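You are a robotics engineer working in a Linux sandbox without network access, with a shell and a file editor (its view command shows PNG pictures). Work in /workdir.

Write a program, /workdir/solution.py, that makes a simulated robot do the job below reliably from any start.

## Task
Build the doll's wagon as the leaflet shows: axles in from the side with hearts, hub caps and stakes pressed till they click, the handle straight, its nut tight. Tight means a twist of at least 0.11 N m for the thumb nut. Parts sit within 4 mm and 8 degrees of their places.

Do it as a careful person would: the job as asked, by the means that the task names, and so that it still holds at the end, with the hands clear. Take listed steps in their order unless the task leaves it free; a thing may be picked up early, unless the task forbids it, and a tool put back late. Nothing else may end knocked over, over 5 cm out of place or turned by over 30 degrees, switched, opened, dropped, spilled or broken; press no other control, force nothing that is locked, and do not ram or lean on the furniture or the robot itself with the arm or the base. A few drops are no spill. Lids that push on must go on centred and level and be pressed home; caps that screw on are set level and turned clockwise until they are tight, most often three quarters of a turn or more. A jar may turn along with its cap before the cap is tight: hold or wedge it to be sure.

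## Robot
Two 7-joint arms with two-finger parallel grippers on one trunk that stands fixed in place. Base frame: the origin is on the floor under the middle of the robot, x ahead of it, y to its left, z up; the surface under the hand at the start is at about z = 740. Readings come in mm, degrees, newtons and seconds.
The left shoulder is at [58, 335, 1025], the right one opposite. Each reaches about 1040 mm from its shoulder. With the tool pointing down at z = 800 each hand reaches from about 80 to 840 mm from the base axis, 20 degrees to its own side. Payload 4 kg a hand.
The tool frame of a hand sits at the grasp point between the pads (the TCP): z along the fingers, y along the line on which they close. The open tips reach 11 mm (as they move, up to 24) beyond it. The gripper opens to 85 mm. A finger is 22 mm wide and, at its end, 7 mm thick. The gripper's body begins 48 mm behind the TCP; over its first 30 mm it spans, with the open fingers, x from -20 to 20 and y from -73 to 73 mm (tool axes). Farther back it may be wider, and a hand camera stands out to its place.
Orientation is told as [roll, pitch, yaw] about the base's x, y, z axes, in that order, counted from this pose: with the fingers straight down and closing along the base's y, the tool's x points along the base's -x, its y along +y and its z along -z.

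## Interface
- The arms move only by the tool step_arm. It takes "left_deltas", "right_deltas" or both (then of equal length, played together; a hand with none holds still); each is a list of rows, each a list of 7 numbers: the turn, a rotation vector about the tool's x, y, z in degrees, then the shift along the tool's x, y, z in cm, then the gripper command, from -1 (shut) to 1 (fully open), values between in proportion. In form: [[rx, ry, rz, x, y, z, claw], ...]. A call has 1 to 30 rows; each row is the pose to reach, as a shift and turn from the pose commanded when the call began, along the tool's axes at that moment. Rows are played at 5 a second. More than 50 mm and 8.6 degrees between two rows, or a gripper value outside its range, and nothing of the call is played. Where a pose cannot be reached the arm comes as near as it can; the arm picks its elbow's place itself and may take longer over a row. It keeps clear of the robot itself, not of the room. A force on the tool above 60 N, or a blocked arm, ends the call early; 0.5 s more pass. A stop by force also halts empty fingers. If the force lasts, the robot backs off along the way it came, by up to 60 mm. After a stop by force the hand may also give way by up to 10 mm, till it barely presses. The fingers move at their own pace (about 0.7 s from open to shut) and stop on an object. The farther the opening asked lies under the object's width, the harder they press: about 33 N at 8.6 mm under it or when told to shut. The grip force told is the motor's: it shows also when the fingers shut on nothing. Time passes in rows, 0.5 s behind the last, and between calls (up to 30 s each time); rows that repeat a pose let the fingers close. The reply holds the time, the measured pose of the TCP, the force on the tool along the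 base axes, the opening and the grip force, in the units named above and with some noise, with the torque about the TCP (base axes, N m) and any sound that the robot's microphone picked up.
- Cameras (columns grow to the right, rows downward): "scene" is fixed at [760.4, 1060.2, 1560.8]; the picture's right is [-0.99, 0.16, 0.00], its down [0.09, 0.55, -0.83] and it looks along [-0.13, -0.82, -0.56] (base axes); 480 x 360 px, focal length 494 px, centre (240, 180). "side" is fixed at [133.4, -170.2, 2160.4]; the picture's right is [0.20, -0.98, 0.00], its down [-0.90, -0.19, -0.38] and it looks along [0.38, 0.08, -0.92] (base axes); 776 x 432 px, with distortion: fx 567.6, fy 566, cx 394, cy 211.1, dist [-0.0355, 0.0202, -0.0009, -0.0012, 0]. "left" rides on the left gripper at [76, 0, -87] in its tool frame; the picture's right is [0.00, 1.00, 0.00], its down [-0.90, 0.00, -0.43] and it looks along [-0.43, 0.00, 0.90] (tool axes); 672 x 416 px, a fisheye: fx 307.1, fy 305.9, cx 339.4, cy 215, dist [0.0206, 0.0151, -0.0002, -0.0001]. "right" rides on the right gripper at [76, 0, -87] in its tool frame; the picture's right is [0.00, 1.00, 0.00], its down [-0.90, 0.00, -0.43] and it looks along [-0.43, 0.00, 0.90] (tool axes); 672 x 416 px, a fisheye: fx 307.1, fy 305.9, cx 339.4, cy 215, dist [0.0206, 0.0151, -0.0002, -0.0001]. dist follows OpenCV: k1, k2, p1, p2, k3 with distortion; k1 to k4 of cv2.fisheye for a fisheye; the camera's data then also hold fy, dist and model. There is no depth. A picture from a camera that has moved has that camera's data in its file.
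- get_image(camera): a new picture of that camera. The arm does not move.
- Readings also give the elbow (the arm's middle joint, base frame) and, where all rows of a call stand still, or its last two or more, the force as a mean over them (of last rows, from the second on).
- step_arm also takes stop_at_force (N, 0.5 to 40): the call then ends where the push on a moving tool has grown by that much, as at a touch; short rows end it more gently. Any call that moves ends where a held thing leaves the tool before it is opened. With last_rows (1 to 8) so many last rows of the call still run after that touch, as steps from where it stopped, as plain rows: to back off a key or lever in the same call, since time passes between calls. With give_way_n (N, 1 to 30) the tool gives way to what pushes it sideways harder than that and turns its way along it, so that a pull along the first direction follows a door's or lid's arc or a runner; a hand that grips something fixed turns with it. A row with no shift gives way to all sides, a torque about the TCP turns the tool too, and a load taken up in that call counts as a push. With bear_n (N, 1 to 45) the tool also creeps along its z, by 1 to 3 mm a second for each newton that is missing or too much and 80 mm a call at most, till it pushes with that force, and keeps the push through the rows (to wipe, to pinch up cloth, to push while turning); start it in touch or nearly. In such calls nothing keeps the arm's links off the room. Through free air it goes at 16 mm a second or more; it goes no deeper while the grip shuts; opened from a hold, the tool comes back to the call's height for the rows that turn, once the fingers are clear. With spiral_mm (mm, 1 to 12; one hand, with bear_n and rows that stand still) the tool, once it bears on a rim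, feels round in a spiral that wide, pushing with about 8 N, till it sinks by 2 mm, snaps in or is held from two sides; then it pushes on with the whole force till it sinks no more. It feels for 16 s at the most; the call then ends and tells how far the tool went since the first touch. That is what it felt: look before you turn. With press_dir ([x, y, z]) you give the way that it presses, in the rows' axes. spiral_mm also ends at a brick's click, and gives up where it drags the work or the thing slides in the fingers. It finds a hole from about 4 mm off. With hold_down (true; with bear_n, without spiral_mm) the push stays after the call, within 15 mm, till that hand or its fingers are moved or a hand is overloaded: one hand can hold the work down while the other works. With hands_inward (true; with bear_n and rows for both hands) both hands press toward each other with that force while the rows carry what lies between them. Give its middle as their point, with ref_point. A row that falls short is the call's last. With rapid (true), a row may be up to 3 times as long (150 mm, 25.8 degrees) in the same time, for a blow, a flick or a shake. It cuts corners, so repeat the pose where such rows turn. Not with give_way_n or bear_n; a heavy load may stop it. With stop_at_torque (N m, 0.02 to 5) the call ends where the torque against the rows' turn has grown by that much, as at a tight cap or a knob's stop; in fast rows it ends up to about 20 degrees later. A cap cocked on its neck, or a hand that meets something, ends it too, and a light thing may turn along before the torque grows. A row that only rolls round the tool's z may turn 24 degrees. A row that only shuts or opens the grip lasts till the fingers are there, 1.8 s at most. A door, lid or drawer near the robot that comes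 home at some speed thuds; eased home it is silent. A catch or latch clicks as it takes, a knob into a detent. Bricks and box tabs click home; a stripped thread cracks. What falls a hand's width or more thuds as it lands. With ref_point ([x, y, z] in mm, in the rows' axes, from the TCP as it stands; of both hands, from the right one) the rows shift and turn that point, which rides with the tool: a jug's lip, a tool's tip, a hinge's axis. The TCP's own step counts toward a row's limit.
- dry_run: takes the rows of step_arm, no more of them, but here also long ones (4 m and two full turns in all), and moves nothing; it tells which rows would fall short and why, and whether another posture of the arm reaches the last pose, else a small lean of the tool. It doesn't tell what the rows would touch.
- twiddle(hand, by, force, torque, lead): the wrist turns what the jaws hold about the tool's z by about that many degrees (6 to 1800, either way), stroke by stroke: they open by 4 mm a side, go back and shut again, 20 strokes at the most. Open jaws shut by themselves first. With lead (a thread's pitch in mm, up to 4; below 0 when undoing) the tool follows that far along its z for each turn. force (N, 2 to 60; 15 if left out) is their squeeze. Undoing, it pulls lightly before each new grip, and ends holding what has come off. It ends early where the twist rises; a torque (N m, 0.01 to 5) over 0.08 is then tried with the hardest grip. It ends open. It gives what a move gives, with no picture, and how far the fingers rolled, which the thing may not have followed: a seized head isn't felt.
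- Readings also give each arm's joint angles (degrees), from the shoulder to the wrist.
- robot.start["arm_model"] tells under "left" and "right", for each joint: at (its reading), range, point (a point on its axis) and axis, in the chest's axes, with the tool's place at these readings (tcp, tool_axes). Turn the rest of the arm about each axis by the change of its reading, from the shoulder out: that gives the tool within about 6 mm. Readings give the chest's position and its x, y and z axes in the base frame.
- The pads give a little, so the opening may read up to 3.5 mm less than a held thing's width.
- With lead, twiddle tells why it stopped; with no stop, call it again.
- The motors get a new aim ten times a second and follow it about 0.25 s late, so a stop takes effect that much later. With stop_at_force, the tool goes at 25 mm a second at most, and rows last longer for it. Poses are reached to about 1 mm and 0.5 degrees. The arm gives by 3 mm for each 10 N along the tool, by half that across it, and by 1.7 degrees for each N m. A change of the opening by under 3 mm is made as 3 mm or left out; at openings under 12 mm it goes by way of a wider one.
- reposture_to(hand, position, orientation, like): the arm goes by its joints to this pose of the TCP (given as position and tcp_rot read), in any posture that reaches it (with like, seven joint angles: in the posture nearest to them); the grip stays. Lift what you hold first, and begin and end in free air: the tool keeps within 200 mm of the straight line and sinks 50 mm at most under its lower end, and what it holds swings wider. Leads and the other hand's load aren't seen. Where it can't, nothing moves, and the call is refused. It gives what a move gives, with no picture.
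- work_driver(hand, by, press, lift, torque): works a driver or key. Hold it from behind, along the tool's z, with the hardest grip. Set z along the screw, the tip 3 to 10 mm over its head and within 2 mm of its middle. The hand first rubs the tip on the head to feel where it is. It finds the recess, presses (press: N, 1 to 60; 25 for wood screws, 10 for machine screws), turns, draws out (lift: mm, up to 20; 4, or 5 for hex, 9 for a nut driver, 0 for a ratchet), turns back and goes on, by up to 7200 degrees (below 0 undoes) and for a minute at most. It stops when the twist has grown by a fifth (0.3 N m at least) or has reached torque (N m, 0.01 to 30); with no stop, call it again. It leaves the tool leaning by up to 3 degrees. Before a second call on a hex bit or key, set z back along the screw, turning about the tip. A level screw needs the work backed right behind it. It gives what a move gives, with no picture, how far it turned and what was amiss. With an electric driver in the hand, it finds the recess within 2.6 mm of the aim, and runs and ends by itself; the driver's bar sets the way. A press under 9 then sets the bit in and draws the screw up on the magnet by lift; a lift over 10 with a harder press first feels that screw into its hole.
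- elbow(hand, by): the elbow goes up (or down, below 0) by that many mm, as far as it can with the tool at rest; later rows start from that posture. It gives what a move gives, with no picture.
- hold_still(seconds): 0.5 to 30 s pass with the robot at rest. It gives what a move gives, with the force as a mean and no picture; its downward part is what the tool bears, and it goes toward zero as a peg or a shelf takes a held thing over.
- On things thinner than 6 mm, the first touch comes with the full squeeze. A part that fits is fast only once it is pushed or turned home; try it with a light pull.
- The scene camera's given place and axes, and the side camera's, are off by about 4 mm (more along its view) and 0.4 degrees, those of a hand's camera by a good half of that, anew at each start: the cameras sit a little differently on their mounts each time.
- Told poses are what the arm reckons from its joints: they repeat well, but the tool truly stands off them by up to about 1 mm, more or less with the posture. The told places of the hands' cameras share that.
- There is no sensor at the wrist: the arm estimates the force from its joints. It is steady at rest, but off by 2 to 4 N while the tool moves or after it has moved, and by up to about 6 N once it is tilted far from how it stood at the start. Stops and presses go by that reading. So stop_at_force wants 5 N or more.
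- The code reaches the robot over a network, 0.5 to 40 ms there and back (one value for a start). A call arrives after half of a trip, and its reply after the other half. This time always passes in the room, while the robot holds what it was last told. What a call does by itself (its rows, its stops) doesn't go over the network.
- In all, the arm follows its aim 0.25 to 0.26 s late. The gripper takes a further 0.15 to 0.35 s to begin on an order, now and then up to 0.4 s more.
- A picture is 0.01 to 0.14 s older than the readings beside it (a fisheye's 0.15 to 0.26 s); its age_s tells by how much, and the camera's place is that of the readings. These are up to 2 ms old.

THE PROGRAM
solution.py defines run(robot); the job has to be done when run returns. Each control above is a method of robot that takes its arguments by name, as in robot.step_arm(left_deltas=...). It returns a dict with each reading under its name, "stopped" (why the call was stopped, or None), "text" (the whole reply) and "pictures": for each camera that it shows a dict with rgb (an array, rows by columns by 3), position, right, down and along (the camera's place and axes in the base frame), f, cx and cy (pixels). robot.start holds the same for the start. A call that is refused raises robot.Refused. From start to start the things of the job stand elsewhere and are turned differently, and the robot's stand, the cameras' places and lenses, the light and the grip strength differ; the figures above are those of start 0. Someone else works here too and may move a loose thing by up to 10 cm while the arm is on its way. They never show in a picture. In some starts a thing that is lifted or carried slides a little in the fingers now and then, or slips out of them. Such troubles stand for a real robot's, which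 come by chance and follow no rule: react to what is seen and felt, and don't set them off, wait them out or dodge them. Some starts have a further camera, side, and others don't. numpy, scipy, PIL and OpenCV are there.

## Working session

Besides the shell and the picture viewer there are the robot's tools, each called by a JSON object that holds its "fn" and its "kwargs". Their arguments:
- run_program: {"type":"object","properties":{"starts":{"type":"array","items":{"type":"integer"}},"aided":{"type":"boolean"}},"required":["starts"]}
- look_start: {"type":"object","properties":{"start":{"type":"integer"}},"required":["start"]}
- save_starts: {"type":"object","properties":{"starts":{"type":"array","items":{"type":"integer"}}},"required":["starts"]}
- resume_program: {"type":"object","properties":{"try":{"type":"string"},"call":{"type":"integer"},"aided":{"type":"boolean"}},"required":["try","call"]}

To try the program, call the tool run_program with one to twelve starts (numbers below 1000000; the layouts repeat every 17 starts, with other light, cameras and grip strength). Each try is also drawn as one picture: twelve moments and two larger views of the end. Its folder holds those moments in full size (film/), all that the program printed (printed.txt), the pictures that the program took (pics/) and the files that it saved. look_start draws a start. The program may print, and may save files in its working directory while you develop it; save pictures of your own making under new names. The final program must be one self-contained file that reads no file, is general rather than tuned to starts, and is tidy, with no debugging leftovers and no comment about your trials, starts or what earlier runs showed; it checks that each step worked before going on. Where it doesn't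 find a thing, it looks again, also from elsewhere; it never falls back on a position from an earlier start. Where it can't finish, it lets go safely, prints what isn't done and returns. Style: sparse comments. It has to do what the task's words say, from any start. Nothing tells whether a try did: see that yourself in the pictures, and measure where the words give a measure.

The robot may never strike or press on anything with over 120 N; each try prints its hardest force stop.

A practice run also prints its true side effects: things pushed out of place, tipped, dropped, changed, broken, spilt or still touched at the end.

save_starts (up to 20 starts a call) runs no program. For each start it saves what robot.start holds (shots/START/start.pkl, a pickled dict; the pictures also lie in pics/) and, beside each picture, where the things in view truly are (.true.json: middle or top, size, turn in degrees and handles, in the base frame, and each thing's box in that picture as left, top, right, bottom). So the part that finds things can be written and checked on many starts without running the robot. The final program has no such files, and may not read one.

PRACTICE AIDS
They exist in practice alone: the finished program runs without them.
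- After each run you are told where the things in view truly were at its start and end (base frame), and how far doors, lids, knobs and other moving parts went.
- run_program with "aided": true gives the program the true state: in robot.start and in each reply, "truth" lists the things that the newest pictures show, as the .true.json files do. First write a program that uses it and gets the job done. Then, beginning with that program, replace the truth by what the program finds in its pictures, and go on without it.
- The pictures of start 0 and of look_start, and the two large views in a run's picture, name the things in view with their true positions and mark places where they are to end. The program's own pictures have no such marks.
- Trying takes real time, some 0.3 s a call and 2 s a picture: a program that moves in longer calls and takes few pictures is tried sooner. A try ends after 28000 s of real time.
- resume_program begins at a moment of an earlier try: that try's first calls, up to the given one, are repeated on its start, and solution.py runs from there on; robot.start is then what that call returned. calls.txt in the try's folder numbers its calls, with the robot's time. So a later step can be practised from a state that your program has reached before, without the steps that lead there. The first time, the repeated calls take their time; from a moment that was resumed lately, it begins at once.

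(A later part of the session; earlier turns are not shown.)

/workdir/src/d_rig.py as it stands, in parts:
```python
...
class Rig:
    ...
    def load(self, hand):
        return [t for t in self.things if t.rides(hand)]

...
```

```bash
cd /workdir && cat src/c_arm.py src/d_rig.py src/e_find.py src/f_handle.py
```

```text
# ---------------------------------------------------------------- arms

MOUNT = frame((76, 0, -87), (-0.4298, 0, 0.9029), Y)
PALM = [box((-20, 20), (-38, 38), (-80, -62), "finger"),
        lathe([(-142, 42), (-85, 44), (-72, 30)], "finger", sides=12),
        lathe([(-340, 48), (-142, 46)], "arm", sides=12),
        Solid([(x, y, z) for x, z in ((56, -88), (94, -70), (110, -104), (95, -190), (40, -205), (40, -130))
               for y in (-32, 32)])]
FINGERS = {}


def tip_of(width):
    """How far the finger tips reach beyond the TCP at an opening."""
    return np.sqrt(57.5 ** 2 - (width / 2 - 5.5) ** 2) - 33


def gripper(width):
    width = int(round(np.clip(width, 0, 85)))
    if width not in FINGERS:
        w, t = width / 2, tip_of(width)
        outlines = [(11, [(w, t), (w + 7.5, t), (w + 9, t - 37), (w, t - 37)]),
                    (13.5, [(w + 8, t - 25), (w + 31, t - 47), (w + 31, t - 57), (w + 1, t - 48)]),
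                    (19.5, [(w + 2, t - 41), (w + 13, t - 41), (20, -80), (7, -80)]),
                    (9, [(w + 31, t - 49), (w + 20, t - 54), (30, -88), (62 + width / 12, -64 - width / 3.5)])]
        FINGERS[width] = [Solid([(x, s * y, z) for y, z in yz for x in (-half, half)], "finger")
                          for half, yz in outlines for s in (-1, 1)]
    return FINGERS[width] + PALM


def spin(axis, degrees):
    return turn(axis * degrees)[:3, :3]


class Hand:
    def __init__(self, start, name):
        self.name = name
        self.side = 1 if name == "left" else -1
        self.mount, self.tint, self.claw, self.busy = MOUNT, None, 1.0, False
        model = start["arm_model"][name]
        chest = frame(start["chest position"], start["chest axes"][2], start["chest axes"][0])
        self.rest, self.limits = np.array(model["at"]), np.array(model["range"])
        self.points, self.axes = put(chest, model["point"]), unit(np.array(model["axis"]) @ chest[:3, :3].T)
        self.tool = chest @ frame(model["tcp"], model["tool_axes"][2], model["tool_axes"][0])
        straight, (self.shoulder, elbow, wrist) = self.forward(np.zeros(7))
        self.straight, self.stem = straight[:3, :3], norm(straight[:3, 3] - wrist)
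        self.signs = np.sign([turn_of(self.forward(e)[0] @ inv(straight)).sum() for e in np.eye(7)])
        self.bones = elbow[2] - self.shoulder[2], wrist[2] - elbow[2]
        self.links = [lathe([(-30, r), (b + 30, r)], "arm", sides=10) for b, r in zip(self.bones, (56, 48))]
        self.read(start)
        self.aim = self.T

    def read(self, reply):
        get = lambda key: np.array(reply[f"{self.name}_{key}"], float)
        self.T = shift(*get("position"))
        self.T[:3, :3] = Rotation.from_euler("xyz", get("tcp_rot"), degrees=True).as_matrix() * [-1, 1, -1]
        self.q, self.width, self.force = get("joint angles"), float(get("grip_width")), get("ft_force")

    def pose(self, view=None):
        return view.tools[self] if view else self.T

    def forward(self, q):
        """The tool's pose and the places of shoulder, elbow and wrist at these joint angles."""
        T, joints = np.eye(4), []
        for point, axis, by in zip(self.points, self.axes, q - self.rest):
            joints.append(put(T, point))
            T = T @ about(point, turn(axis * by))
        return T @ self.tool, joints[1::2]

    def joints(self, T, swivel=0.0):
        """Joint angles for a pose with the elbow up (swivelled inward by that much); None if out of reach."""
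        wrist = aim = T[:3, 3] - self.stem * T[:3, 2]
        a, b = self.bones
        for _ in range(3):
            line = aim - self.shoulder
            d = norm(line)
            if not 200 < d < a + b - 1:
                return None
            up = spin(line / d, self.side * swivel) @ unit(Z - line * line[2] / d ** 2)
            hinge = np.cross(up, line / d)
            upper = spin(hinge, -np.degrees(np.arccos((a * a + d * d - b * b) / (2 * a * d)))) @ line / d
            A = np.column_stack([np.cross(hinge, upper), hinge, upper])
            bend = angle(upper, line - a * upper)
            first, second = (Rotation.from_matrix(M).as_euler("ZYZ", degrees=True)
                             for M in (A, (A @ spin(Y, bend)).T @ T[:3, :3] @ self.straight.T))
            if abs(first[2]) > 100:
                first = wrap(first * [1, -1, 1] + [180, 0, 180])
            q = np.r_[first, bend, second] * self.signs
            aim = aim + wrist - self.forward(q)[1][2]
        return q

    def strain(self, q):
        """How awkward a posture is: 0 is easy, 1 and more is not to be used."""
        if q is None:
            return 9.0
        room = np.minimum(q - self.limits[:, 0], self.limits[:, 1] - q)
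        return max(*(1 - (room - 4) / 20), (45 - q[5]) / 27, (38 - q[3]) / 20, 0)

    def posture(self, T):
        """The easiest of a few postures for a pose, and its strain."""
        best = None, 9.0
        for swivel in (0, -20, 15):
            q = self.joints(T, swivel)
            cost = self.strain(q) + abs(swivel) / 60
            if cost < best[1]:
                best = q, cost
            if q is None or best[1] < 0.3:
                break
        return best

    def pieces(self, T=None, width=None, q=None):
        """The gripper and, where the joint angles are known, the arm."""
        if T is None:
            T, q = self.T, self.q
        pieces = [(s, T) for s in gripper(self.width if width is None else width)]
        if q is not None:
            joints = self.forward(q)[1]
            pieces += [(s, frame(a, b - a, X + 0.1 * Y)) for s, a, b in zip(self.links, joints, joints[1:])]
        return pieces


def pointing(yaw, tilt=0.0):
    """The tool pointing down, turned by yaw and tilted with its camera side up."""
    return turn(Z * yaw) @ turn(Y * (180 + tilt))


def eased(count):
    """Shares of a way for its rows: evenly spaced but for a gentle start and end."""
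    pace = np.minimum(np.minimum(np.arange(count + 3) + 1, np.arange(count + 3)[::-1] + 1) / 2.5, 1)
    return np.cumsum(pace) / pace.sum()


def rows_for(A, B, step=38.0):
    return int(max(norm(B[:3, 3] - A[:3, 3]) / step, norm(turn_of(inv(A) @ B)) / min(7.0, step / 2))) + 1


TOP = Thing("table", shift(), solids=[box((180, 1100), (-1000, 1500), (TABLE - 40, TABLE))])
TRUNK = Thing("trunk", shift(), solids=[box((-200, 150), (-480, 480), (0, 830)), box((-200, 90), (-90, 90), (0, 1700))])


def furniture(block):
    """The walls, the leaflets and the chair kit, which stand round the four-hole block."""
    leaflets = [Solid([(x, y, z) for x, z in ((42, 0), (183, 265), (245, 0)) for y in ys], "paper")
                for ys in ((-180, 252), (588, 1020))]
    return Thing("room", shift(*block.T[:3, 3]), solids=leaflets + [
        box((-900, 400), (-900, -535), (-700, 1500)), box((250, 600), (-900, 1500), (-700, 1500)),
        box((-220, -120), (476, 666), (0, 160), "rods"), box((-230, 42), (600, 1100), (0, 30))])


class Rig:
    """The two arms in the room: moving without touching, and looking."""

    def __init__(self, robot):
        self.robot = robot
        self.hands = self.left, self.right = [Hand(robot.start, name) for name in ("left", "right")]
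        self.things, self.fixed = [], [TRUNK]

    def call(self, control, **arguments):
        reply = getattr(self.robot, control)(**arguments)
        if control != "get_image":
            for hand in self.hands:
                hand.read(reply)
        return reply

    def other(self, hand):
        return self.right if hand is self.left else self.left

    def load(self, hand):
        return [t for t in self.things if t.rides(hand)]

    def obstacles(self, hand, skip=()):
        """What the hand has to miss; an idle other hand does not count, as it can be parked."""
        pieces = [p for t in self.things + self.fixed if not any(t.rides(s) for s in (hand, *skip)) for p in t.pieces()]
        return pieces + (self.other(hand).pieces() if self.other(hand).busy else [])

    def cost(self, hand, T, width, obstacles):
        """How bad it is for the hand to be at T; infinite if it cannot be."""
        q, strain = hand.posture(T)
        if strain >= 1:
            return np.inf
        pieces = hand.pieces(T, width, q)
        gap = separation(pieces, obstacles, 10)
        return np.inf if gap < 1 or separation(pieces, TOP.pieces(), 1) < 0.5 else strain + 3 / gap - 0.3

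    def play(self, paths, **options):
        """Moves each hand through its poses; returns why they stopped short, if they did."""
        for first in range(0, len(next(iter(paths.values()))), 28):
            parts = {hand: [hand.aim] + poses[first:first + 28] for hand, poses in paths.items()}
            rows = {f"{hand.name}_deltas": [[*map(float, turn_of(D)), *map(float, D[:3, 3] / 10), hand.claw]
                                            for D in inv(hand.aim) @ part[1:]] for hand, part in parts.items()}
            reply = self.call("step_arm", **rows, **options)
            touched = "force on the tool changed" in (reply["stopped"] or "")
            for hand, part in parts.items():
                if touched:
                    fine = [between(A, B, s) for A, B in zip(part, part[1:]) for s in np.linspace(0, 1, 12)]
                    hand.aim = min(fine, key=lambda T: norm(T[:3, 3] - hand.T[:3, 3]))
                elif reply["stopped"] or f"{hand.name} hand out of reach" in reply["text"]:
                    hand.aim = hand.T
                else:
                    hand.aim = part[-1]
            if reply["stopped"]:
                return reply["stopped"]
        return None

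    def line(self, hand, T, step=25.0, **options):
        return self.play({hand: [between(hand.aim, T, s) for s in eased(rows_for(hand.aim, T, step))]}, **options)

    def settle(self, hand, T):
        if self.line(hand, T, 20):
            raise Trouble("the arm was stopped")

    def grip(self, hand, width):
        hand.claw = float(np.clip(width / 42.5 - 1, -1, 1))
        self.play({hand: [hand.aim] * 3})

    def leg(self, hand, A, qa, B, qb, steady):
        """Poses and postures from A to B: by the joints, or `steady`, turning only about the vertical."""
        if steady:
            rough = (qb - qa) @ (hand.signs * [1, 0, 0, 0, 0, 0, -1])
            yaw = rough + wrap(heading(B[:3, 1]) - heading(A[:3, 1]) - rough)
            unturned = about(B[:3, 3], turn(-Z * yaw)) @ B
            count = rows_for(A, unturned, 30) + int(abs(yaw) / 6.5)
            poses = [between(A, unturned, s) for s in eased(count)]
            poses = [about(T[:3, 3], turn(Z * yaw * s)) @ T for T, s in zip(poses, eased(count))]
            postures = [hand.joints(T) for T in poses]
            if any(hand.strain(q) > 1.1 for q in postures) or abs(np.diff([qa, *postures], axis=0))[:, 6].max() > 90:
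                return None
            return poses, postures
        rough = [hand.forward(qa + (qb - qa) * s)[0] for s in np.linspace(0, 1, 9)]
        count = int(max(rows_for(a, b, 38 / 10) for a, b in zip(rough, rough[1:])) * 0.8) + 1
        count = max(count, int(max(norm(turn_of(inv(a) @ b)) for a, b in zip(rough, rough[1:])) * 8 / 7) + 1)
        postures = [qa + (qb - qa) * s for s in eased(count)]
        return [hand.forward(q)[0] for q in postures[:-1]] + [B], postures

    def raised(self, hand, T, height):
        """A pose over T, drawn in toward the shoulder as far as need be, and its posture."""
        inward = unit((hand.shoulder - T[:3, 3]) * [1, 1, 0])
        for pull in (0, 50, 100, 160, -60):
            above = shift(*inward * pull + Z * height) @ T
            q, strain = hand.posture(above)
            if strain < 1:
                return above, q
        return None

    def way(self, hand, T, steady, obstacles):
        """The legs of the first clear way to T, or None."""
        start, goal = (hand.T, hand.q), (T, hand.posture(T)[0])
        load = [(s, inv(hand.T) @ P) for t in self.load(hand) for s, P in t.pieces()]
        width = max(hand.width, 42.5 * (hand.claw + 1))

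        def gap(P, q):
            return separation(hand.pieces(P, width, q) + [(s, P @ G) for s, G in load], obstacles, 20)

        ends = [(gap(P, q) - 1.5, P[:3, 3]) for P, q in (start, goal)]
        home = shift(470, 140 * hand.side, 1010) @ (shift(*-T[:3, 3]) @ T if steady else
                                                    pointing(hand.side * np.clip(160 - goal[1][6], 20, 300)))
        routes = [[]] + [[self.raised(hand, P, h) for P, h in ((hand.T, a), (T, b)) if h]
                         for a, b in ((60, 0), (0, 60), (60, 60), (130, 0), (0, 130), (130, 130), (220, 220))]
        routes += [route[:1] + [self.raised(hand, home, 0)] + route[1:] for route in ([], routes[3], routes[6])]
        for route in routes:
            if any(stop is None for stop in route):
                continue
            stops = [start, *route, goal]
            legs = [self.leg(hand, *a, *b, steady) for a, b in zip(stops, stops[1:])]
            if all(legs) and all(gap(P, q) >= min(18, *(g + 0.2 * norm(P[:3, 3] - p) for g, p in ends))
                                 for leg in legs for P, q in zip(*leg)):
                return legs
        return None

    def travel(self, hand, T, steady=False):
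        other = self.other(hand)
        q = hand.posture(T)[0]
        if q is None:
            raise Trouble("a place is out of reach")
        obstacles = self.obstacles(hand) + TOP.pieces()
        near = not other.busy and separation(hand.pieces(T, 85, q), other.pieces(), 130) < 130
        legs = None if near else self.way(hand, T, steady, obstacles + other.pieces())
        if legs is None and not other.busy:
            self.park(other)
            legs = self.way(hand, T, steady, obstacles + other.pieces())
        if legs is None:
            raise Trouble("no clear way")
        for poses, postures in legs:
            for part in np.array_split(np.arange(len(poses)), (len(poses) + 21) // 22):
                stopped = self.play({hand: [poses[i] for i in part]})
                if stopped:
                    raise Trouble(f"stopped on the way: {stopped}")
                if norm(hand.forward(hand.q)[1][1] - hand.forward(postures[part[-1]])[1][1]) > 60:
                    self.reposture(hand, poses[part[-1]], postures[part[-1]])
                hand.aim = between(hand.aim, hand.T, 1 if norm(hand.aim[:3, 3] - hand.T[:3, 3]) > 1.3 else 0.3)

    def reposture(self, hand, T, q):
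        angles = Rotation.from_matrix(T[:3, :3] * [-1, 1, -1]).as_euler("xyz", degrees=True)
        try:
            self.call("reposture_to", hand=hand.name, position=T[:3, 3].tolist(), orientation=angles.tolist(),
                      like=q.tolist())
            hand.aim = T
        except self.robot.Refused:
            pass

    def park(self, hand):
        spot = shift(400, 360 * hand.side, 1000)
        if norm(hand.T[:3, 3] - spot[:3, 3]) > 20:
            yaw = np.clip(180 - hand.q[6], 40, 320)
            other = self.other(hand)
            busy, other.busy = other.busy, True
            try:
                self.travel(hand, spot @ pointing(hand.side * yaw))
            finally:
                other.busy = busy

    def look(self, hand):
        self.call("hold_still", seconds=0.5)
        return View(hand, self.call("get_image", camera=hand.name)["pictures"][hand.name], self.hands)

    def look_at(self, hand, point, distance, stances):
        """Looks at a point from the first of the (yaw, tilt) stances that the arm can take with ease."""
        obstacles, best = self.obstacles(hand), (np.inf, None)
        for rank, (yaw, tilt) in enumerate(stances):
            T = pointing(yaw, tilt)
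            T = shift(*point - put(T @ MOUNT, (0, -0.05 * distance, distance))) @ T
            q, strain = hand.posture(T)
            if strain < 1 and strain + rank / 20 < best[0]:
                if separation(hand.pieces(T, 85, q), obstacles + TOP.pieces(), 15) >= 15:
                    best = strain + rank / 20, T
        if best[1] is None:
            return None
        self.travel(hand, best[1])
        return self.look(hand)

    def scene(self):
        return self.things + self.fixed[1:]


# ---------------------------------------------------------------- finding the parts

KIT = {"body": 1, "rack": 1, "cradle": 1, "long rail": 2, "short rail": 2, "handle": 1, "nut": 1, "cap": 2, "stake": 4}
FLATS = ("long rail", "short rail", "handle")
TALL = ("body", "wheel", "axle", "rack", "cradle", "block", "room")


class Finder(Rig):
    def of(self, kind):
        return [t for t in self.things if t.kind == kind]

    def candidates(self, kind, views, low, high, skip=None):
        """New things of a kind that the views show in an area, where no known thing lies, the best first."""
        known = [t for t in self.scene() if t is not skip]
        rivals = [p for t in known if kind != "stake" or t.kind not in FLATS for p in t.pieces()]
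        for score, T in search(kind, views, low, high, [t for t in known if t.kind in TALL], most=25):
            thing = Thing(kind, T)
            centres = put(T, [s.centre for s in thing.solids])
            if score > 0.3 and all(s.distance(put(inv(P), centres)).min() > 1 for s, P in rivals):
                rivals += thing.pieces()
                yield thing

    def sweep(self, hand, middle):
        """Pictures of the hand's half of the table from above."""
        s = hand.side
        places = [(430, 360 * s, 20), (770, 350 * s, 20), (680, 110 * s, 40), (420, 110 * s, 100)]
        stances = [(turned, tilt) for tilt in (15, 5, -8, -20) for turned in (0, 25, -20, 50)]
        views = [self.look_at(hand, np.array([x, middle + y, TABLE]), 340, [((yaw + a) * s, b) for a, b in stances])
                 for x, y, yaw in places]
        return [v for v in views if v]

    def survey(self):
        views = [View(h, self.robot.start["pictures"][h.name], self.hands) for h in self.hands]
        views += [self.look_at(h, np.array([680, 110 * h.side - 60, TABLE]), 380, [(30 * h.side, 0)]) for h in self.hands]
        block = next(self.candidates("block", views, (620, -400), (860, 250)), None)
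        if block is None:
            raise Trouble("the work place is not in view")
        fit([block], views, [])
        self.things.append(block)
        self.fixed.append(furniture(block))
        middle = block.T[1, 3]
        views += self.sweep(self.left, middle) + self.sweep(self.right, middle)
        self.low, self.high = np.array([230, middle - 520]), np.array([970, middle + 560])
        for kind, count in KIT.items():
            for thing in itertools.islice(self.candidates(kind, views, self.low, self.high), count):
                self.things.append(thing)
                self.things += [Thing(k, thing.T @ T) for k, T in CONTENTS.get(kind, [])]
        if any(len(self.of(kind)) < count for kind, count in KIT.items()):
            raise Trouble("not all parts were found")
        self.body = self.of("body")[0]
        marks = [t for t in self.things if t.kind in ("body", "block", "cap", *FLATS)]
        for hand in (self.right, self.left):
            s = hand.side
            for yaw, tilt in ((110, -15), (190, 30), (260, -10)):
                stances = [(s * (yaw + a), tilt * b) for b in (1, 0.5, 0) for a in (0, -25, 25)]
                views.append(self.look_at(hand, self.body.middle() + (-30, 30 * s, 0), 230, stances))
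            views = [v for v in views if v]
            fit(marks, [v for v in views[2:] if v.hand is hand], self.scene(), (9, 9, 0.5, 0, 0, 5), tune=True)
        for thing in self.things:
            near = sorted(views[2:], key=lambda v: norm(v.pose()[:2, 3] - thing.middle()[:2]))[:6]
            fit([thing], near, self.scene(), FREE if thing.kind == "stake" else FLAT)
        return views


# ---------------------------------------------------------------- handling

class Grip:
    """Where the tool is, in a thing's frame, when the finger tips reach `beyond` past a point of it."""

    def __init__(self, point, along, camera, width, beyond, spare=14, penalty=0.0, aside=0.0):
        self.T = frame(point, along, camera) @ shift(aside, 0, beyond - tip_of(width))
        self.width, self.opening, self.penalty = width, min(width + spare, 85), penalty


def leaning(down, toward, tilt):
    """The tool's z and x with the camera toward `toward` and that side tilted up."""
    c, s = np.cos(np.radians(tilt)), np.sin(np.radians(tilt))
    return c * down + s * toward, c * toward - s * down


HOVER = shift(0, 0, -65)


class Handler(Finder):
    def plan(self, thing, hands, grips, goals=(None,), where=None):
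        """The best hand, grip and goal to take a thing (lying at `where`) and bring it to one of the goals."""
        best, choice = np.inf, None
        start = thing.pose() if where is None else where
        for hand in hands:
            around = self.obstacles(hand, [thing])
            whole = around + [(s, start @ inv(thing.pose()) @ P) for t in self.things if t.rides(thing) for s, P in t.pieces()]
            for grip in sorted(grips, key=lambda g: g.penalty):
                cost = grip.penalty
                for T in (start @ grip.T, start @ grip.T @ HOVER):
                    if cost < best:
                        cost += self.cost(hand, T, grip.opening, whole)
                for goal in goals:
                    total = cost
                    for T in () if goal is None else (goal @ grip.T, goal @ grip.T @ HOVER):
                        if total < best:
                            total += self.cost(hand, T, grip.opening, around)
                    if total < best:
                        best, choice = total, (hand, grip, goal)
        return choice

    def check(self, thing, views, give=FLAT, reach=10):
        """Fits a thing to the views; where they do not show it, it keeps its pose and False is returned."""
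        before = thing.T
        if fit([thing], views, self.scene(), give, reach)[0] < 0.5:
            thing.T = before
            return False
        return True

    def reach(self, hand, thing, grip, give=FLAT):
        """Brings the open fingers round a thing, by sight, and shuts them."""
        self.grip(hand, max(grip.opening, 55))
        self.travel(hand, thing.pose() @ grip.T @ HOVER)
        if not self.check(thing, [self.look(hand)], give):
            raise Trouble(f"the {thing.kind} is not where it was")
        T = thing.pose() @ grip.T
        self.grip(hand, grip.opening)
        self.settle(hand, T @ shift(0, 0, -35))
        if self.line(hand, T, 10, stop_at_force=12):
            raise Trouble(f"the fingers met something at the {thing.kind}")
        self.grip(hand, 0)
        if not -5 < hand.width - grip.width < 3:
            raise Trouble(f"the fingers missed the {thing.kind}")

    def take(self, hand, thing, grip, give=FLAT):
        self.reach(hand, thing, grip, give)
        error = inv(hand.T) @ thing.pose() @ grip.T
        thing.on = hand
        thing.T = shift(error[0, 3], 0, error[2, 3]) @ turn(Y * turn_of(error)[1]) @ inv(grip.T)

    def lift(self, hand, height):
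        if self.line(hand, shift(0, 0, height) @ hand.aim, 15):
            raise Trouble("stopped while lifting")

    def let_go(self, hand, opening, back=HOVER):
        self.grip(hand, opening)
        hand.busy = False
        self.line(hand, hand.aim @ back)

    def set_down(self, hand, thing, goal, opening):
        T = goal @ inv(thing.T)
        self.travel(hand, shift(0, 0, 45) @ T, steady=thing.kind == "body")
        self.settle(hand, shift(0, 0, 8) @ T)
        self.line(hand, shift(0, 0, -1) @ T, 4, stop_at_force=8)
        thing.on, thing.T = None, goal
        self.let_go(hand, opening)
```

```bash
cd /workdir && cat dev/wrap.py dev/xlib.py dev/x4.py dev/off.py lg; ls runs; cat start0/pics/000_side.json | head -30; ls start0 start0/pics shots shots/0
```

```text
# ================= development wrapper
import pickle, time, traceback, os, glob
np.set_printoptions(precision=1, suppress=True, linewidth=200)
_log = open('log.txt', 'w', buffering=1)
_N = [0, 0.0, 0]
def log(*a): print(f'[{_N[0]} {_N[1]:.0f}s]', *a, file=_log)
def _show(T): return f'{T[:3,3]} z{(T[:3,2]*57.3)} x{(T[:3,0]*57.3)}'
_call = Rig.call
def _logged(self, control, **k):
    _N[0] += 1
    try: r = _call(self, control, **k)
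    except Exception as e:
        log('   REFUSED', control, e); raise
    if control != 'get_image':
        _N[1] = r['time']
        n = k.get('hand') or ('left' if 'left_deltas' in k else 'right' if 'right_deltas' in k else None)
        if n:
            h = self.left if n == 'left' else self.right
            extra = {a: np.round(b, 2).tolist() if not isinstance(b, str) else b for a, b in k.items() if a not in ('hand', 'position', 'orientation', 'like') and 'deltas' not in a}
            known = set(self.__dict__.setdefault('_keys', list(r)))
            more = {a: b for a, b in r.items() if a not in known and 'joints allow' not in a and 'mean force' not in a}
            log('   ', control[:5], n[0], len(k.get(n + '_deltas', ())), h.T[:3, 3], 'w', round(h.width, 1), 'F', h.force, 'q', h.q.round().astype(int), extra or '', more or '', r['stopped'] or '')
    self.reply = r
    return r
Rig.call = _logged
def _draw(v, things, others):
    U = []
    for t in things:
        P, out, tg, found, idx = v.edges(t, [p for o in others if o is not t for p in o.pieces(v)], 2)
        uv = v.project(put(t.pose(v), P)); U.append(np.c_[uv, found & (abs(tg - (uv * out).sum(1)) < 1.3)])
    U = np.vstack(U); im = cv2.resize(np.clip(v.rgb[..., ::-1] * 190, 0, 255).astype(np.uint8), None, fx=2, fy=2, interpolation=cv2.INTER_CUBIC)
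    for x, y, ok in U: cv2.circle(im, (int((x + .5) * 32 - 8), int((y + .5) * 32 - 8)), 14, (0, 255, 0) if ok else (255, 0, 255), -1, cv2.LINE_AA, 4)
    return im[::-1, ::-1]
_fit = fit
def fit(things, views, others, *a, **k):
    before = [t.T for t in things]; q = _fit(things, views, others, *a, **k); _N[2] += 1
    if k.get('tune'):
        D = inv(MOUNT) @ views[0].hand.mount; log('mount', views[0].hand.name, D[:3, 3].round(2), np.round(turn_of(D), 2).tolist(), q.mean().round(2))
    else:
        for t, B, s in zip(things, before, q):
            log(f'fit#{_N[2]}', t.kind, 'on', getattr(t.on, 'name', getattr(t.on, 'kind', '-')), f'q={s:.2f}', 'moved', put(t.T, t.centre) - put(B, t.centre), turn_of(t.T @ inv(B)), 'at', t.middle())
        if len(views) < 4:
            os.makedirs('fits', exist_ok=True)
            for i, v in enumerate(views): cv2.imwrite(f'fits/{_N[2]:03d}_{i}.jpg', _draw(v, things, others))
    return q
def mark(job, name):
    d = {k: v for k, v in job.__dict__.items() if k not in ('robot', 'reply')}
    log('MARK', name, 'real', round(time.time() - _t0))
    class P(pickle.Pickler):
        def persistent_id(s, o):
            if isinstance(o, Solid):
                for k, v in SHAPES.items():
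                    if o in v: return ('s', k, v.index(o))
                return None
            if isinstance(o, type) and o in (Thing, Hand, Solid): return ('c', o.__name__)
            if isinstance(o, list):
                for k, v in SHAPES.items():
                    if o is v: return ('l', k)
        def reducer_override(s, o):
            if type(o) in (Thing, Hand, Solid): return object.__new__, (type(o),), o.__dict__
            return NotImplemented
    with open(f'mark_{name}.pkl', 'wb') as f: P(f).dump((d, _N))
def restore(job, robot, path):
    class U(pickle.Unpickler):
        def persistent_load(s, p): return globals()[p[1]] if p[0] == 'c' else SHAPES[p[1]] if p[0] == 'l' else SHAPES[p[1]][p[2]]
    d, n = U(open(path, 'rb')).load(); job.__dict__.update(d); job.robot = robot; _N[:] = n
    for h in job.hands: h.aim = getattr(h, 'aim', h.T)
    return job
_t0 = time.time()
_seen={}
def tru(job,*names):
    r=job.robot.get_image(camera='side');_N[0]+=1
    T=r['truth'];T=T['things'] if isinstance(T,dict) else T
    for t in T:
        if any(n in t['name'] for n in names) and _seen.get((t['name'],tuple(t['centre'])))!=(t['yaw'],t['tilt']): _seen[t['name'],tuple(t['centre'])]=t['yaw'],t['tilt'];log('TRUE',t['name'],t['centre'],t['yaw'],t['tilt'])
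def both(job,thing,hand,sigma=(3,3,3,5,5,5)):
    v=job.look(hand);T=thing.T
    fit([thing],[v],job.scene(),(3,1,3,1,5,1));thing.T=T
    return v
def peek(job,things,views,give=(3,3,3,5,5,5),reach=8):
    for t in things:
        T=t.T;fit([t],views,job.scene(),give,reach);t.T=T
def guarded(f):
    def run(robot):
        try: f(robot)
        except Exception: print(traceback.format_exc()[-500:]);log(traceback.format_exc())
    return run
def resume(robot,run,name,cls=None):
    cls=cls or Handler
    return restore(cls.__new__(cls),robot,glob.glob(f'/workdir/runs/{run}*/mark_{name}.pkl')[0])
def aligned(thing,point,axis,down=-Z):
    A=frame(thing.T[:3,3],thing.T[:3,2],Z);return frame(point,axis,down)@inv(A)
def snd(job): return {k:v for k,v in job.reply.items() if 'sound' in k or 'heard' in k}
def thread(job,axle,wheel):
        L,R=job.hands
        B=inv(axle.pose())[:3,:3];G=[Grip((0,0,-90),*leaning(B@-Z,Z,25),6,9)]
        job.take(L,axle,G[0]);job.lift(L,60)
        def target(gap):
            n=wheel.pose()[:3,2];n=unit(n*[1,1,0])*np.sign(n[0]);return aligned(axle,wheel.middle()-n*(7+gap)+.5*Z,n)
        job.travel(L,shift(0,0,45)@target(15));v=job.look(L);job.check(wheel,[v],(5,5,0.1,1,1,5));peek(job,[axle],[v],(3,1,3,1,5,1))
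        job.settle(L,target(6));log('thread',job.line(L,target(-17),2,stop_at_force=7))
        wheel.on=axle;wheel.T=shift(0,0,-7)
        job.line(L,shift(0,0,25)@L.T@turn(Y*5),5);job.lift(L,90);job.line(L,L.T@turn(Y*33));job.line(L,L.T@turn(Y*-30))
        wheel.T=shift(0,0,-69);job.check(wheel,[job.look(L)],(1,1,8,3,3,0),20)
def insert(job,axle,wheel,x):
        L,R=job.hands;body=job.body
        g=Grip((x,28,-56),*leaning(Z,Y,-30),22,18,20)
        def target(gap):
            P=body.pose();return aligned(axle,put(P,(x,-55-gap,-44)),P[:3,1])
        L.busy=True;job.grip(R,55);job.travel(R,body.pose()@g.T@HOVER);R.busy=True
        job.travel(L,shift(0,0,40)@target(15),steady=True)
        vr,vl=job.look(R),job.look(L);peek(job,[wheel],[vr]);peek(job,[axle],[vr,vl]);tru(job,'axle')
        job.reach(R,body,g)
        v=job.look(L);job.check(body,[v])
        job.settle(L,target(4));log('insert',job.line(L,target(-12),2,stop_at_force=7),job.line(L,target(-60),5,stop_at_force=7));tru(job,'wheel','axle','body')
        axle.move_to(body);axle.T=frame((x,-55+60,-44),Y,Z);wheel.on=body;wheel.T=frame((x,-63,-44),Y,Z)
        job.grip(L,36)
        g=Grip((0,0,-SHAFT-4),*leaning(X,Z,15),18,7,aside=-11)
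        job.settle(L,axle.pose()@g.T);v=job.look(L);peek(job,[axle],[v]);tru(job,'axle')
        job.line(L,shift(0,0,-2.5)@L.T);job.grip(L,0)
        axle.T=frame((x,-55-14+SHAFT,-44),Y,Z);T=axle.pose()@g.T;n=body.pose()[:3,1]
        job.line(L,shift(*n*-74)@T,5,stop_at_force=8)
        log('push',job.line(L,shift(*n*-6)@T,4,stop_at_force=8));log('home',job.line(L,shift(*n*3)@T,1.5,stop_at_force=6),(L.T[:3,3]-T[:3,3])@n)
        job.let_go(L,40);job.let_go(R,50);v=job.look(L);job.check(body,[v]);peek(job,[wheel,axle],[v]);tru(job,'wheel','axle','body')
def carry(job,goal,hands=None):
        body=job.body;G=[Grip((-62,0,-56),Z,s*Y,22,30,20) for s in(1,-1)]
        h,g,goal=job.plan(body,hands or job.hands,G,[goal])
        job.take(h,body,g);job.lift(h,60);job.set_down(h,body,goal,50);job.check(body,[job.look(h)]);tru(job,'body','axle','wheel')
def back(job,x):
        L,R=job.hands;body=job.body;job.grip(R,0)
        def at(gap): return body.pose()@frame((x,-55-14-12-11-gap,-44),Z,-Y)@shift(0,0,8-tip_of(0))
        job.travel(R,shift(0,0,50)@at(8));job.check(body,[job.look(R)]);job.settle(R,at(8));job.line(R,at(0.5),3,stop_at_force=6);R.busy=True
def farwheel(job,wheel,axle,x):
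        L,R=job.hands;body=job.body
        B=inv(wheel.pose())[:3,:3];G=[Grip(s*Z*-6,*leaning(B@-Z,s*Z,0),56,9,22) for s in (1,-1)]
        def goal(g,gap):
            P=body.pose();s=np.sign(g.T[2,0]);return P@frame((x,62+gap,-44),-Y*s,Z)@inv(frame((0,0,0),Z,B@-Z))
        c=[(sum(job.cost(L,P@g.T,78,job.obstacles(L,[wheel,axle])) for P in (wheel.pose(),goal(g,0))),i) for i,g in enumerate(G)];log(c);g=G[min(c)[1]]
        job.take(L,wheel,g,(5,5,.1,1,1,5));job.lift(L,60);L.busy=True;back(job,x)
        T=lambda gap:goal(g,gap)@inv(wheel.T)
        job.travel(L,shift(0,0,20)@T(50));v=job.look(L);job.check(body,[v]);peek(job,[wheel,axle],[v])
        job.settle(L,T(31));log('wheel on',job.line(L,T(1),2.5,stop_at_force=6));tru(job,'wheel','axle','body')
        wheel.on=body;wheel.T=frame((x,62,-46+4),-Y,Z)
        job.grip(L,74);job.line(L,shift(0,0,60)@L.T);peek(job,[wheel,axle],[job.look(L)]);tru(job,'wheel','axle','body');L.busy=False

def duo(job,goals,step,**o):
    n=max(rows_for(h.aim,T,step) for h,T in goals.items())
    return job.play({h:[between(h.aim,T,s) for s in eased(n)] for h,T in goals.items()},**o)
def docap(job,cap,x):
        L,R=job.hands;body=job.body
        best=np.inf,None
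        for a in range(0,360,20):
            u=turn(Z*a)[:3,0];z,c=leaning(Z,u,45);g=Grip((0,0,-1.5),z,c,17.6,0,16,aside=11)
            k=job.cost(L,cap.pose()@g.T,34,job.obstacles(L))+job.cost(L,cap.pose()@g.T@HOVER,34,job.obstacles(L))
            if k<best[0]: best=k,g
        k,g=best;back(job,x)
        job.take(L,cap,g);job.lift(L,60);peek(job,[cap],[job.look(L)]);L.busy=True
        T=lambda gap:aligned(cap,put(body.pose(),(x,82+gap,-44)),-body.pose()[:3,1])
        job.travel(L,shift(0,0,25)@T(30));v=job.look(L);job.check(body,[v]);peek(job,[cap]+[t for t in job.things if t.on is body and abs(t.T[0,3]-x)<5 and t.T[1,3]>0],[v])
        job.settle(L,T(4));log('seat',job.line(L,T(-13),1.5,stop_at_force=5),L.T[:3,3]-T(0)[:3,3]);tru(job,'cap','axle','body')
        job.let_go(L,34);cap.on=body;cap.T=frame((x,73,-44),-Y,Z);peek(job,[cap],[job.look(L)])
        job.grip(L,0)
        def at(gap): return body.pose()@frame((x,87+11+gap,-44),Z,-Y)@shift(0,0,8-tip_of(0))
        job.travel(L,shift(0,0,50)@at(8));job.settle(L,at(8));job.line(L,at(0),3,stop_at_force=6)
        n=body.pose()[:3,1];A,B=L.aim,R.aim
        for d in (8,10,12,14,16,18,20):
            duo(job,{L:shift(*-n*d)@A,R:shift(*n*d)@B},2);log('press',d,L.T[:3,3]-A[:3,3],R.T[:3,3]-B[:3,3],L.force,R.force,job.reply.get('heard'))
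            if job.reply.get('heard'): break
        duo(job,{L:shift(*n*7)@A,R:shift(*-n*7)@B},3);tru(job,'cap','axle','body','wheel')
        job.lift(L,60);job.lift(R,60);R.busy=False;v=job.look(L);job.check(body,[v]);peek(job,[cap],[v])
def flip(job):
        L,R=job.hands;body=job.body;P=np.array([158,0,-35.])
        g=Grip(P,*leaning(Z,-X,60),24,12,20);job.take(L,body,g)
        W0=body.pose();d=unit(W0[:3,0]*[1,1,0]);p=put(W0,P);axis=np.cross(d,Z)
        pts=np.vstack([put(inv(W0)@T,s.corners) for t in job.things if t.rides(body) for s,T in t.pieces()])
        def rest(W,up=0): return shift(0,0,TABLE+up-put(W,pts)[:,2].min())@W
        G=inv(W0)@L.aim
        up=[rest(about(p,turn(axis*e))@W0,1.5)@G for e in 68*eased(18)];log(job.play({L:up}));tru(job,'body')
        job.lift(L,40);tru(job,'body')
        Wv=about(p,turn(axis*90))@W0;p2=p-d*110
        W=lambda e:shift(*-d*110)@about(p,turn(Z*180)@turn(axis*e))@W0
        job.travel(L,rest(W(68),40)@G,steady=True);tru(job,'body');job.line(L,rest(W(90),30)@G);tru(job,'body');peek(job,[body],[job.look(L)],(3,3,3,8,8,8),15)
        job.line(L,rest(W(90),8)@G);log('down',job.line(L,rest(W(90),-1)@G,2,stop_at_force=6),L.force);tru(job,'body');mark(job,'stand')
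        poses=[]
        for e in 90+25*eased(8): poses.append(shift(*d*258*np.sin(np.radians(e-90)))@rest(W(e))@G)
        log(job.play({L:poses},stop_at_force=15),L.force);tru(job,'body')
        T0=L.aim;q0=put(T0@inv(G),P);poses=[]
        for s in eased(26):
            h=put(rest(W(115+65*s)),P)[2];poses.append(shift(0,0,h-q0[2])@about(q0,turn(axis*10*s))@T0)
        for part in (poses[:10],poses[10:20],poses[20:]): log(job.play({L:part}),L.force,L.width);tru(job,'body')
        body.on=None;body.T=shift(*d*109)@rest(W(180));job.let_go(L,50);job.check(body,[job.look(L)],reach=20);tru(job,'body','wheel')
@guarded
def run(robot):
        job=resume(robot,'020','C');L,R=job.hands;body=job.body
        flip(job);mark(job,'up')
import sys,pickle,json,glob,time,os,warnings
src=''.join(open(f).read() for f in sorted(glob.glob('/workdir/src/[a-y]_*.py')))
exec(compile(src,'lib','exec'))
np.set_printoptions(precision=2,suppress=True,linewidth=170)
class Rob: pass
def hands_of(start):
    r=Rob();r.start=pickle.load(open(f'/workdir/shots/{start}/start.pkl','rb'));return {n:Hand(r.start,n) for n in('left','right')},r
def old_views(run,start):
    H,r=hands_of(start);V=[]
    for n in H: V.append(View(H[n],r.start['pictures'][n],H.values()));V[-1].tag='start'
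    for l in pickle.load(open(f'/workdir/runs/{run}/log.pkl','rb')):
        for h in H.values():
            if h.name+'_position' in l['o']: h.read(l['o'])
        v=View(H[l['hand']],l['pic'],H.values());v.tag=l['tag'];V.append(v)
    return H,V
def truth(start):
    T={}
    for f in glob.glob(f'/workdir/shots/{start}/pics/*.true.json'):
        for t in json.load(open(f))['things']: T[t['name'],tuple(t['centre'])]=t
    return list(T.values())
def draw(v,things,others,scale=3,crop=True,reach=2,pad=25):
    im=cv2.resize(np.clip(v.rgb[...,::-1]*190,0,255).astype(np.uint8),None,fx=scale,fy=scale,interpolation=cv2.INTER_CUBIC);U=[]
    for t in things:
        P,out,tg,found,idx=v.edges(t,[p for o in others if o is not t for p in o.pieces(v)],reach)
        uv=v.project(put(t.pose(v),P));U.append(uv)
        for u,n,g,f in zip(uv,out,tg,found):
            e=g-u@n;c=(0,255,0) if f and abs(e)<1.3 else (255,0,255)
            cv2.circle(im,tuple(((u+.5)*scale*16-8).astype(int)),16,c,-1,cv2.LINE_AA,4)
    U=np.vstack(U)
    if crop and len(U):
        a=np.maximum(U.min(0)-pad,0).astype(int)*scale;b=(U.max(0)+pad).astype(int)*scale;im=im[a[1]:b[1],a[0]:b[0]]
    return im[::-1,::-1].copy()
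def sheet(ims,f='/workdir/v/a.png',W=1800):
    rows=[[]]
    for i in ims:
        if sum(k.shape[1]+4 for k in rows[-1])+i.shape[1]>W and rows[-1]: rows.append([])
        rows[-1].append(i)
    rows=[np.hstack([cv2.copyMakeBorder(i,0,max(k.shape[0] for k in r)+4-i.shape[0],0,4,0) for i in r]) for r in rows]
    w=max(r.shape[1] for r in rows);cv2.imwrite(f,np.vstack([cv2.copyMakeBorder(r,0,0,0,w-r.shape[1],0) for r in rows]))
def pic_views(run,start):
    H,r=hands_of(start);V=[]
    for f in sorted(glob.glob(f'/workdir/runs/{run}/pics/*_left.json')+glob.glob(f'/workdir/runs/{run}/pics/*_right.json')):
        p=json.load(open(f));p['rgb']=cv2.imread(f[:-4]+'png')[...,::-1];h=H[f[:-5].split('_')[-1]]
        h.T=frame(p['position'],p['along'],p['right'])@inv(MOUNT);h.q=None;V.append(View(h,p,[h]))
    return H,V
def load(path,cls=None):
    class U(pickle.Unpickler):
        def persistent_load(s,p): return globals()[p[1]] if p[0]=='c' else SHAPES[p[1]] if p[0]=='l' else SHAPES[p[1]][p[2]]
    d,n=U(open(path,'rb')).load();cls=cls or Handler;job=cls.__new__(cls);job.__dict__.update(d);return job
def why(job,h,t,G,poses):
  for g in G:
    for P in poses:
      for T in (P@g.T,P@g.T@HOVER):
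        q,s=h.posture(T);pc=h.pieces(T,g.opening,q)
        gaps={o.kind+str(i):round(separation(pc,o.pieces(),12),1) for i,o in enumerate(job.things+job.fixed+[TOP])}
        print(T[:3,3],None if q is None else q.round(),round(s,2),{k:float(v) for k,v in gaps.items() if v<12})
#!/bin/bash
# lg run [pattern]: compact log
f=$(ls -d /workdir/runs/$1* | head -1)/log.txt
sed -e 's/ q \[[^]]*\]//' -e 's/  */ /g' -e "s/{'stopped in row[^}]*}//" -e 's/the force on the tool changed by as much as was asked.*/FORCE/' $f | grep -E "${2:-.}" | cut -c1-${3:-170}
002_start0
003_start0
003_start15
003_start4
003_start9
004_start0
006_start0
006_start15
006_start7
007_start0
008_start0
009_start0
010_start0
011_start0
012_start0
013_start0
014_start0
015_start0
016_start0
017_start0
018_start0
019_start0
020_start0
021_start0
{"position": [133.4, -170.2, 2160.4], "right": [0.203, -0.9792, 0.0], "down": [-0.9039, -0.1874, -0.3844], "along": [0.3764, 0.078, -0.9232], "f": 567.6, "cx": 394.0, "cy": 211.1, "fy": 566.0, "dist": [-0.0355, 0.0202, -0.0009, -0.0012, 0], "model": "radial", "age_s": 0.083}shots:
0
1
10
11
12
13
14
15
16
1700
1701
1702
1703
1704
1705
1706
1707
2
3
4
5
6
7
8
9

shots/0:
pics
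start.pkl

start0:
pics

start0/pics:
000_left.json
000_left.png
000_right.json
000_right.png
000_scene.json
000_scene.png
000_side.json
000_side.png
```

View /workdir/start0/pics/000_side.png

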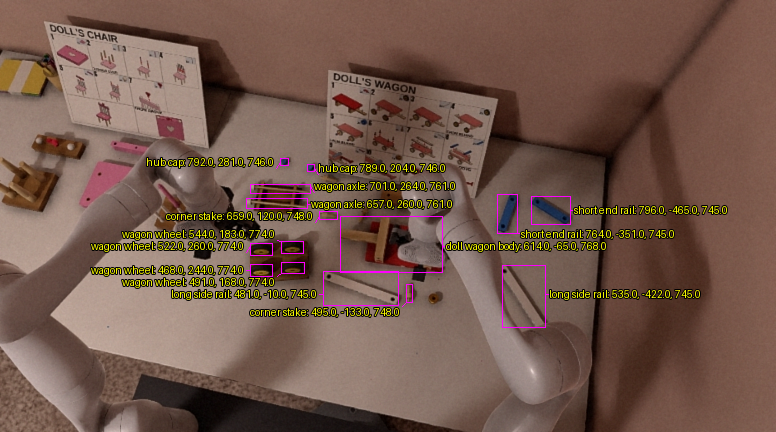

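```bash
cd /workdir && ls runs/021_start0 runs/021_start0/film | head -50; python3 - <<'E'
import json,glob
T={}
for f in glob.glob('/workdir/shots/0/pics/*.true.json'):
    d=json.load(open(f))
    for t in d['things']: T[t['name'],tuple(t['centre'])]=t
for k,t in T.items(): print({a:b for a,b in t.items() if a!='box'})
E
```

```text
runs/021_start0:
calls.txt
film
film.png
fits
log.txt
mark_stand.pkl
mark_up.pkl
pics
printed.txt
solution.py

runs/021_start0/film:
00_768s.png
01_768s.png
02_809s.png
03_809s.png
04_809s.png
05_809s.png
06_856s.png
07_856s.png
08_856s.png
09_856s.png
10_868s.png
11_868s.png
{'name': 'doll wagon body', 'centre': [614.0, -65.0, 768.0], 'size': [272.0, 110.0, 56.0], 'yaw': 93.0, 'tilt': 180, 'foot_top_z': [740.0, 796.0]}
{'name': 'wagon axle', 'centre': [657.0, 260.0, 761.0], 'size': [18.0, 18.0, 163.0], 'yaw': -174.0, 'tilt': 90, 'foot_top_z': [750.0, 772.0]}
{'name': 'wagon wheel', 'centre': [468.0, 244.0, 774.0], 'size': [56.0, 56.0, 14.0], 'yaw': -74.0, 'tilt': 90, 'foot_top_z': [744.0, 803.0]}
{'name': 'wagon wheel', 'centre': [491.0, 168.0, 774.0], 'size': [56.0, 56.0, 14.0], 'yaw': -74.0, 'tilt': 90, 'foot_top_z': [744.0, 803.0]}
{'name': 'wagon axle', 'centre': [701.0, 264.0, 761.0], 'size': [18.0, 18.0, 163.0], 'yaw': -174.0, 'tilt': 90, 'foot_top_z': [750.0, 772.0]}
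{'name': 'wagon wheel', 'centre': [522.0, 260.0, 774.0], 'size': [56.0, 56.0, 14.0], 'yaw': -74.0, 'tilt': 90, 'foot_top_z': [744.0, 803.0]}
{'name': 'wagon wheel', 'centre': [544.0, 183.0, 774.0], 'size': [56.0, 56.0, 14.0], 'yaw': -74.0, 'tilt': 90, 'foot_top_z': [744.0, 803.0]}
{'name': 'long side rail', 'centre': [481.0, -10.0, 745.0], 'size': [200.0, 22.0, 10.0], 'yaw': 82.0, 'tilt': 0, 'foot_top_z': [740.0, 750.0]}
{'name': 'short end rail', 'centre': [764.0, -351.0, 745.0], 'size': [110.0, 22.0, 10.0], 'yaw': 170.0, 'tilt': 0, 'foot_top_z': [740.0, 750.0]}
{'name': 'long side rail', 'centre': [535.0, -422.0, 745.0], 'size': [200.0, 22.0, 10.0], 'yaw': 41.0, 'tilt': 0, 'foot_top_z': [740.0, 750.0]}
{'name': 'short end rail', 'centre': [796.0, -465.0, 745.0], 'size': [110.0, 22.0, 10.0], 'yaw': 66.0, 'tilt': 0, 'foot_top_z': [740.0, 750.0]}
{'name': 'wagon handle', 'centre': [627.0, -285.0, 744.0], 'size': [112.0, 48.0, 9.0], 'yaw': -21.0, 'tilt': 0, 'foot_top_z': [740.0, 749.0]}
{'name': 'hub cap', 'centre': [792.0, 281.0, 746.0], 'size': [18.0, 18.0, 13.0], 'yaw': -40.0, 'tilt': 0, 'foot_top_z': [740.0, 753.0]}
{'name': 'hub cap', 'centre': [789.0, 204.0, 746.0], 'size': [18.0, 18.0, 13.0], 'yaw': 96.0, 'tilt': 0, 'foot_top_z': [740.0, 753.0]}
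{'name': 'corner stake', 'centre': [659.0, 120.0, 748.0], 'size': [17.0, 17.0, 48.0], 'yaw': -23.0, 'tilt': 98, 'foot_top_z': [734.0, 761.0]}
{'name': 'corner stake', 'centre': [495.0, -133.0, 748.0], 'size': [17.0, 17.0, 48.0], 'yaw': -82.0, 'tilt': 98, 'foot_top_z': [734.0, 761.0]}
```

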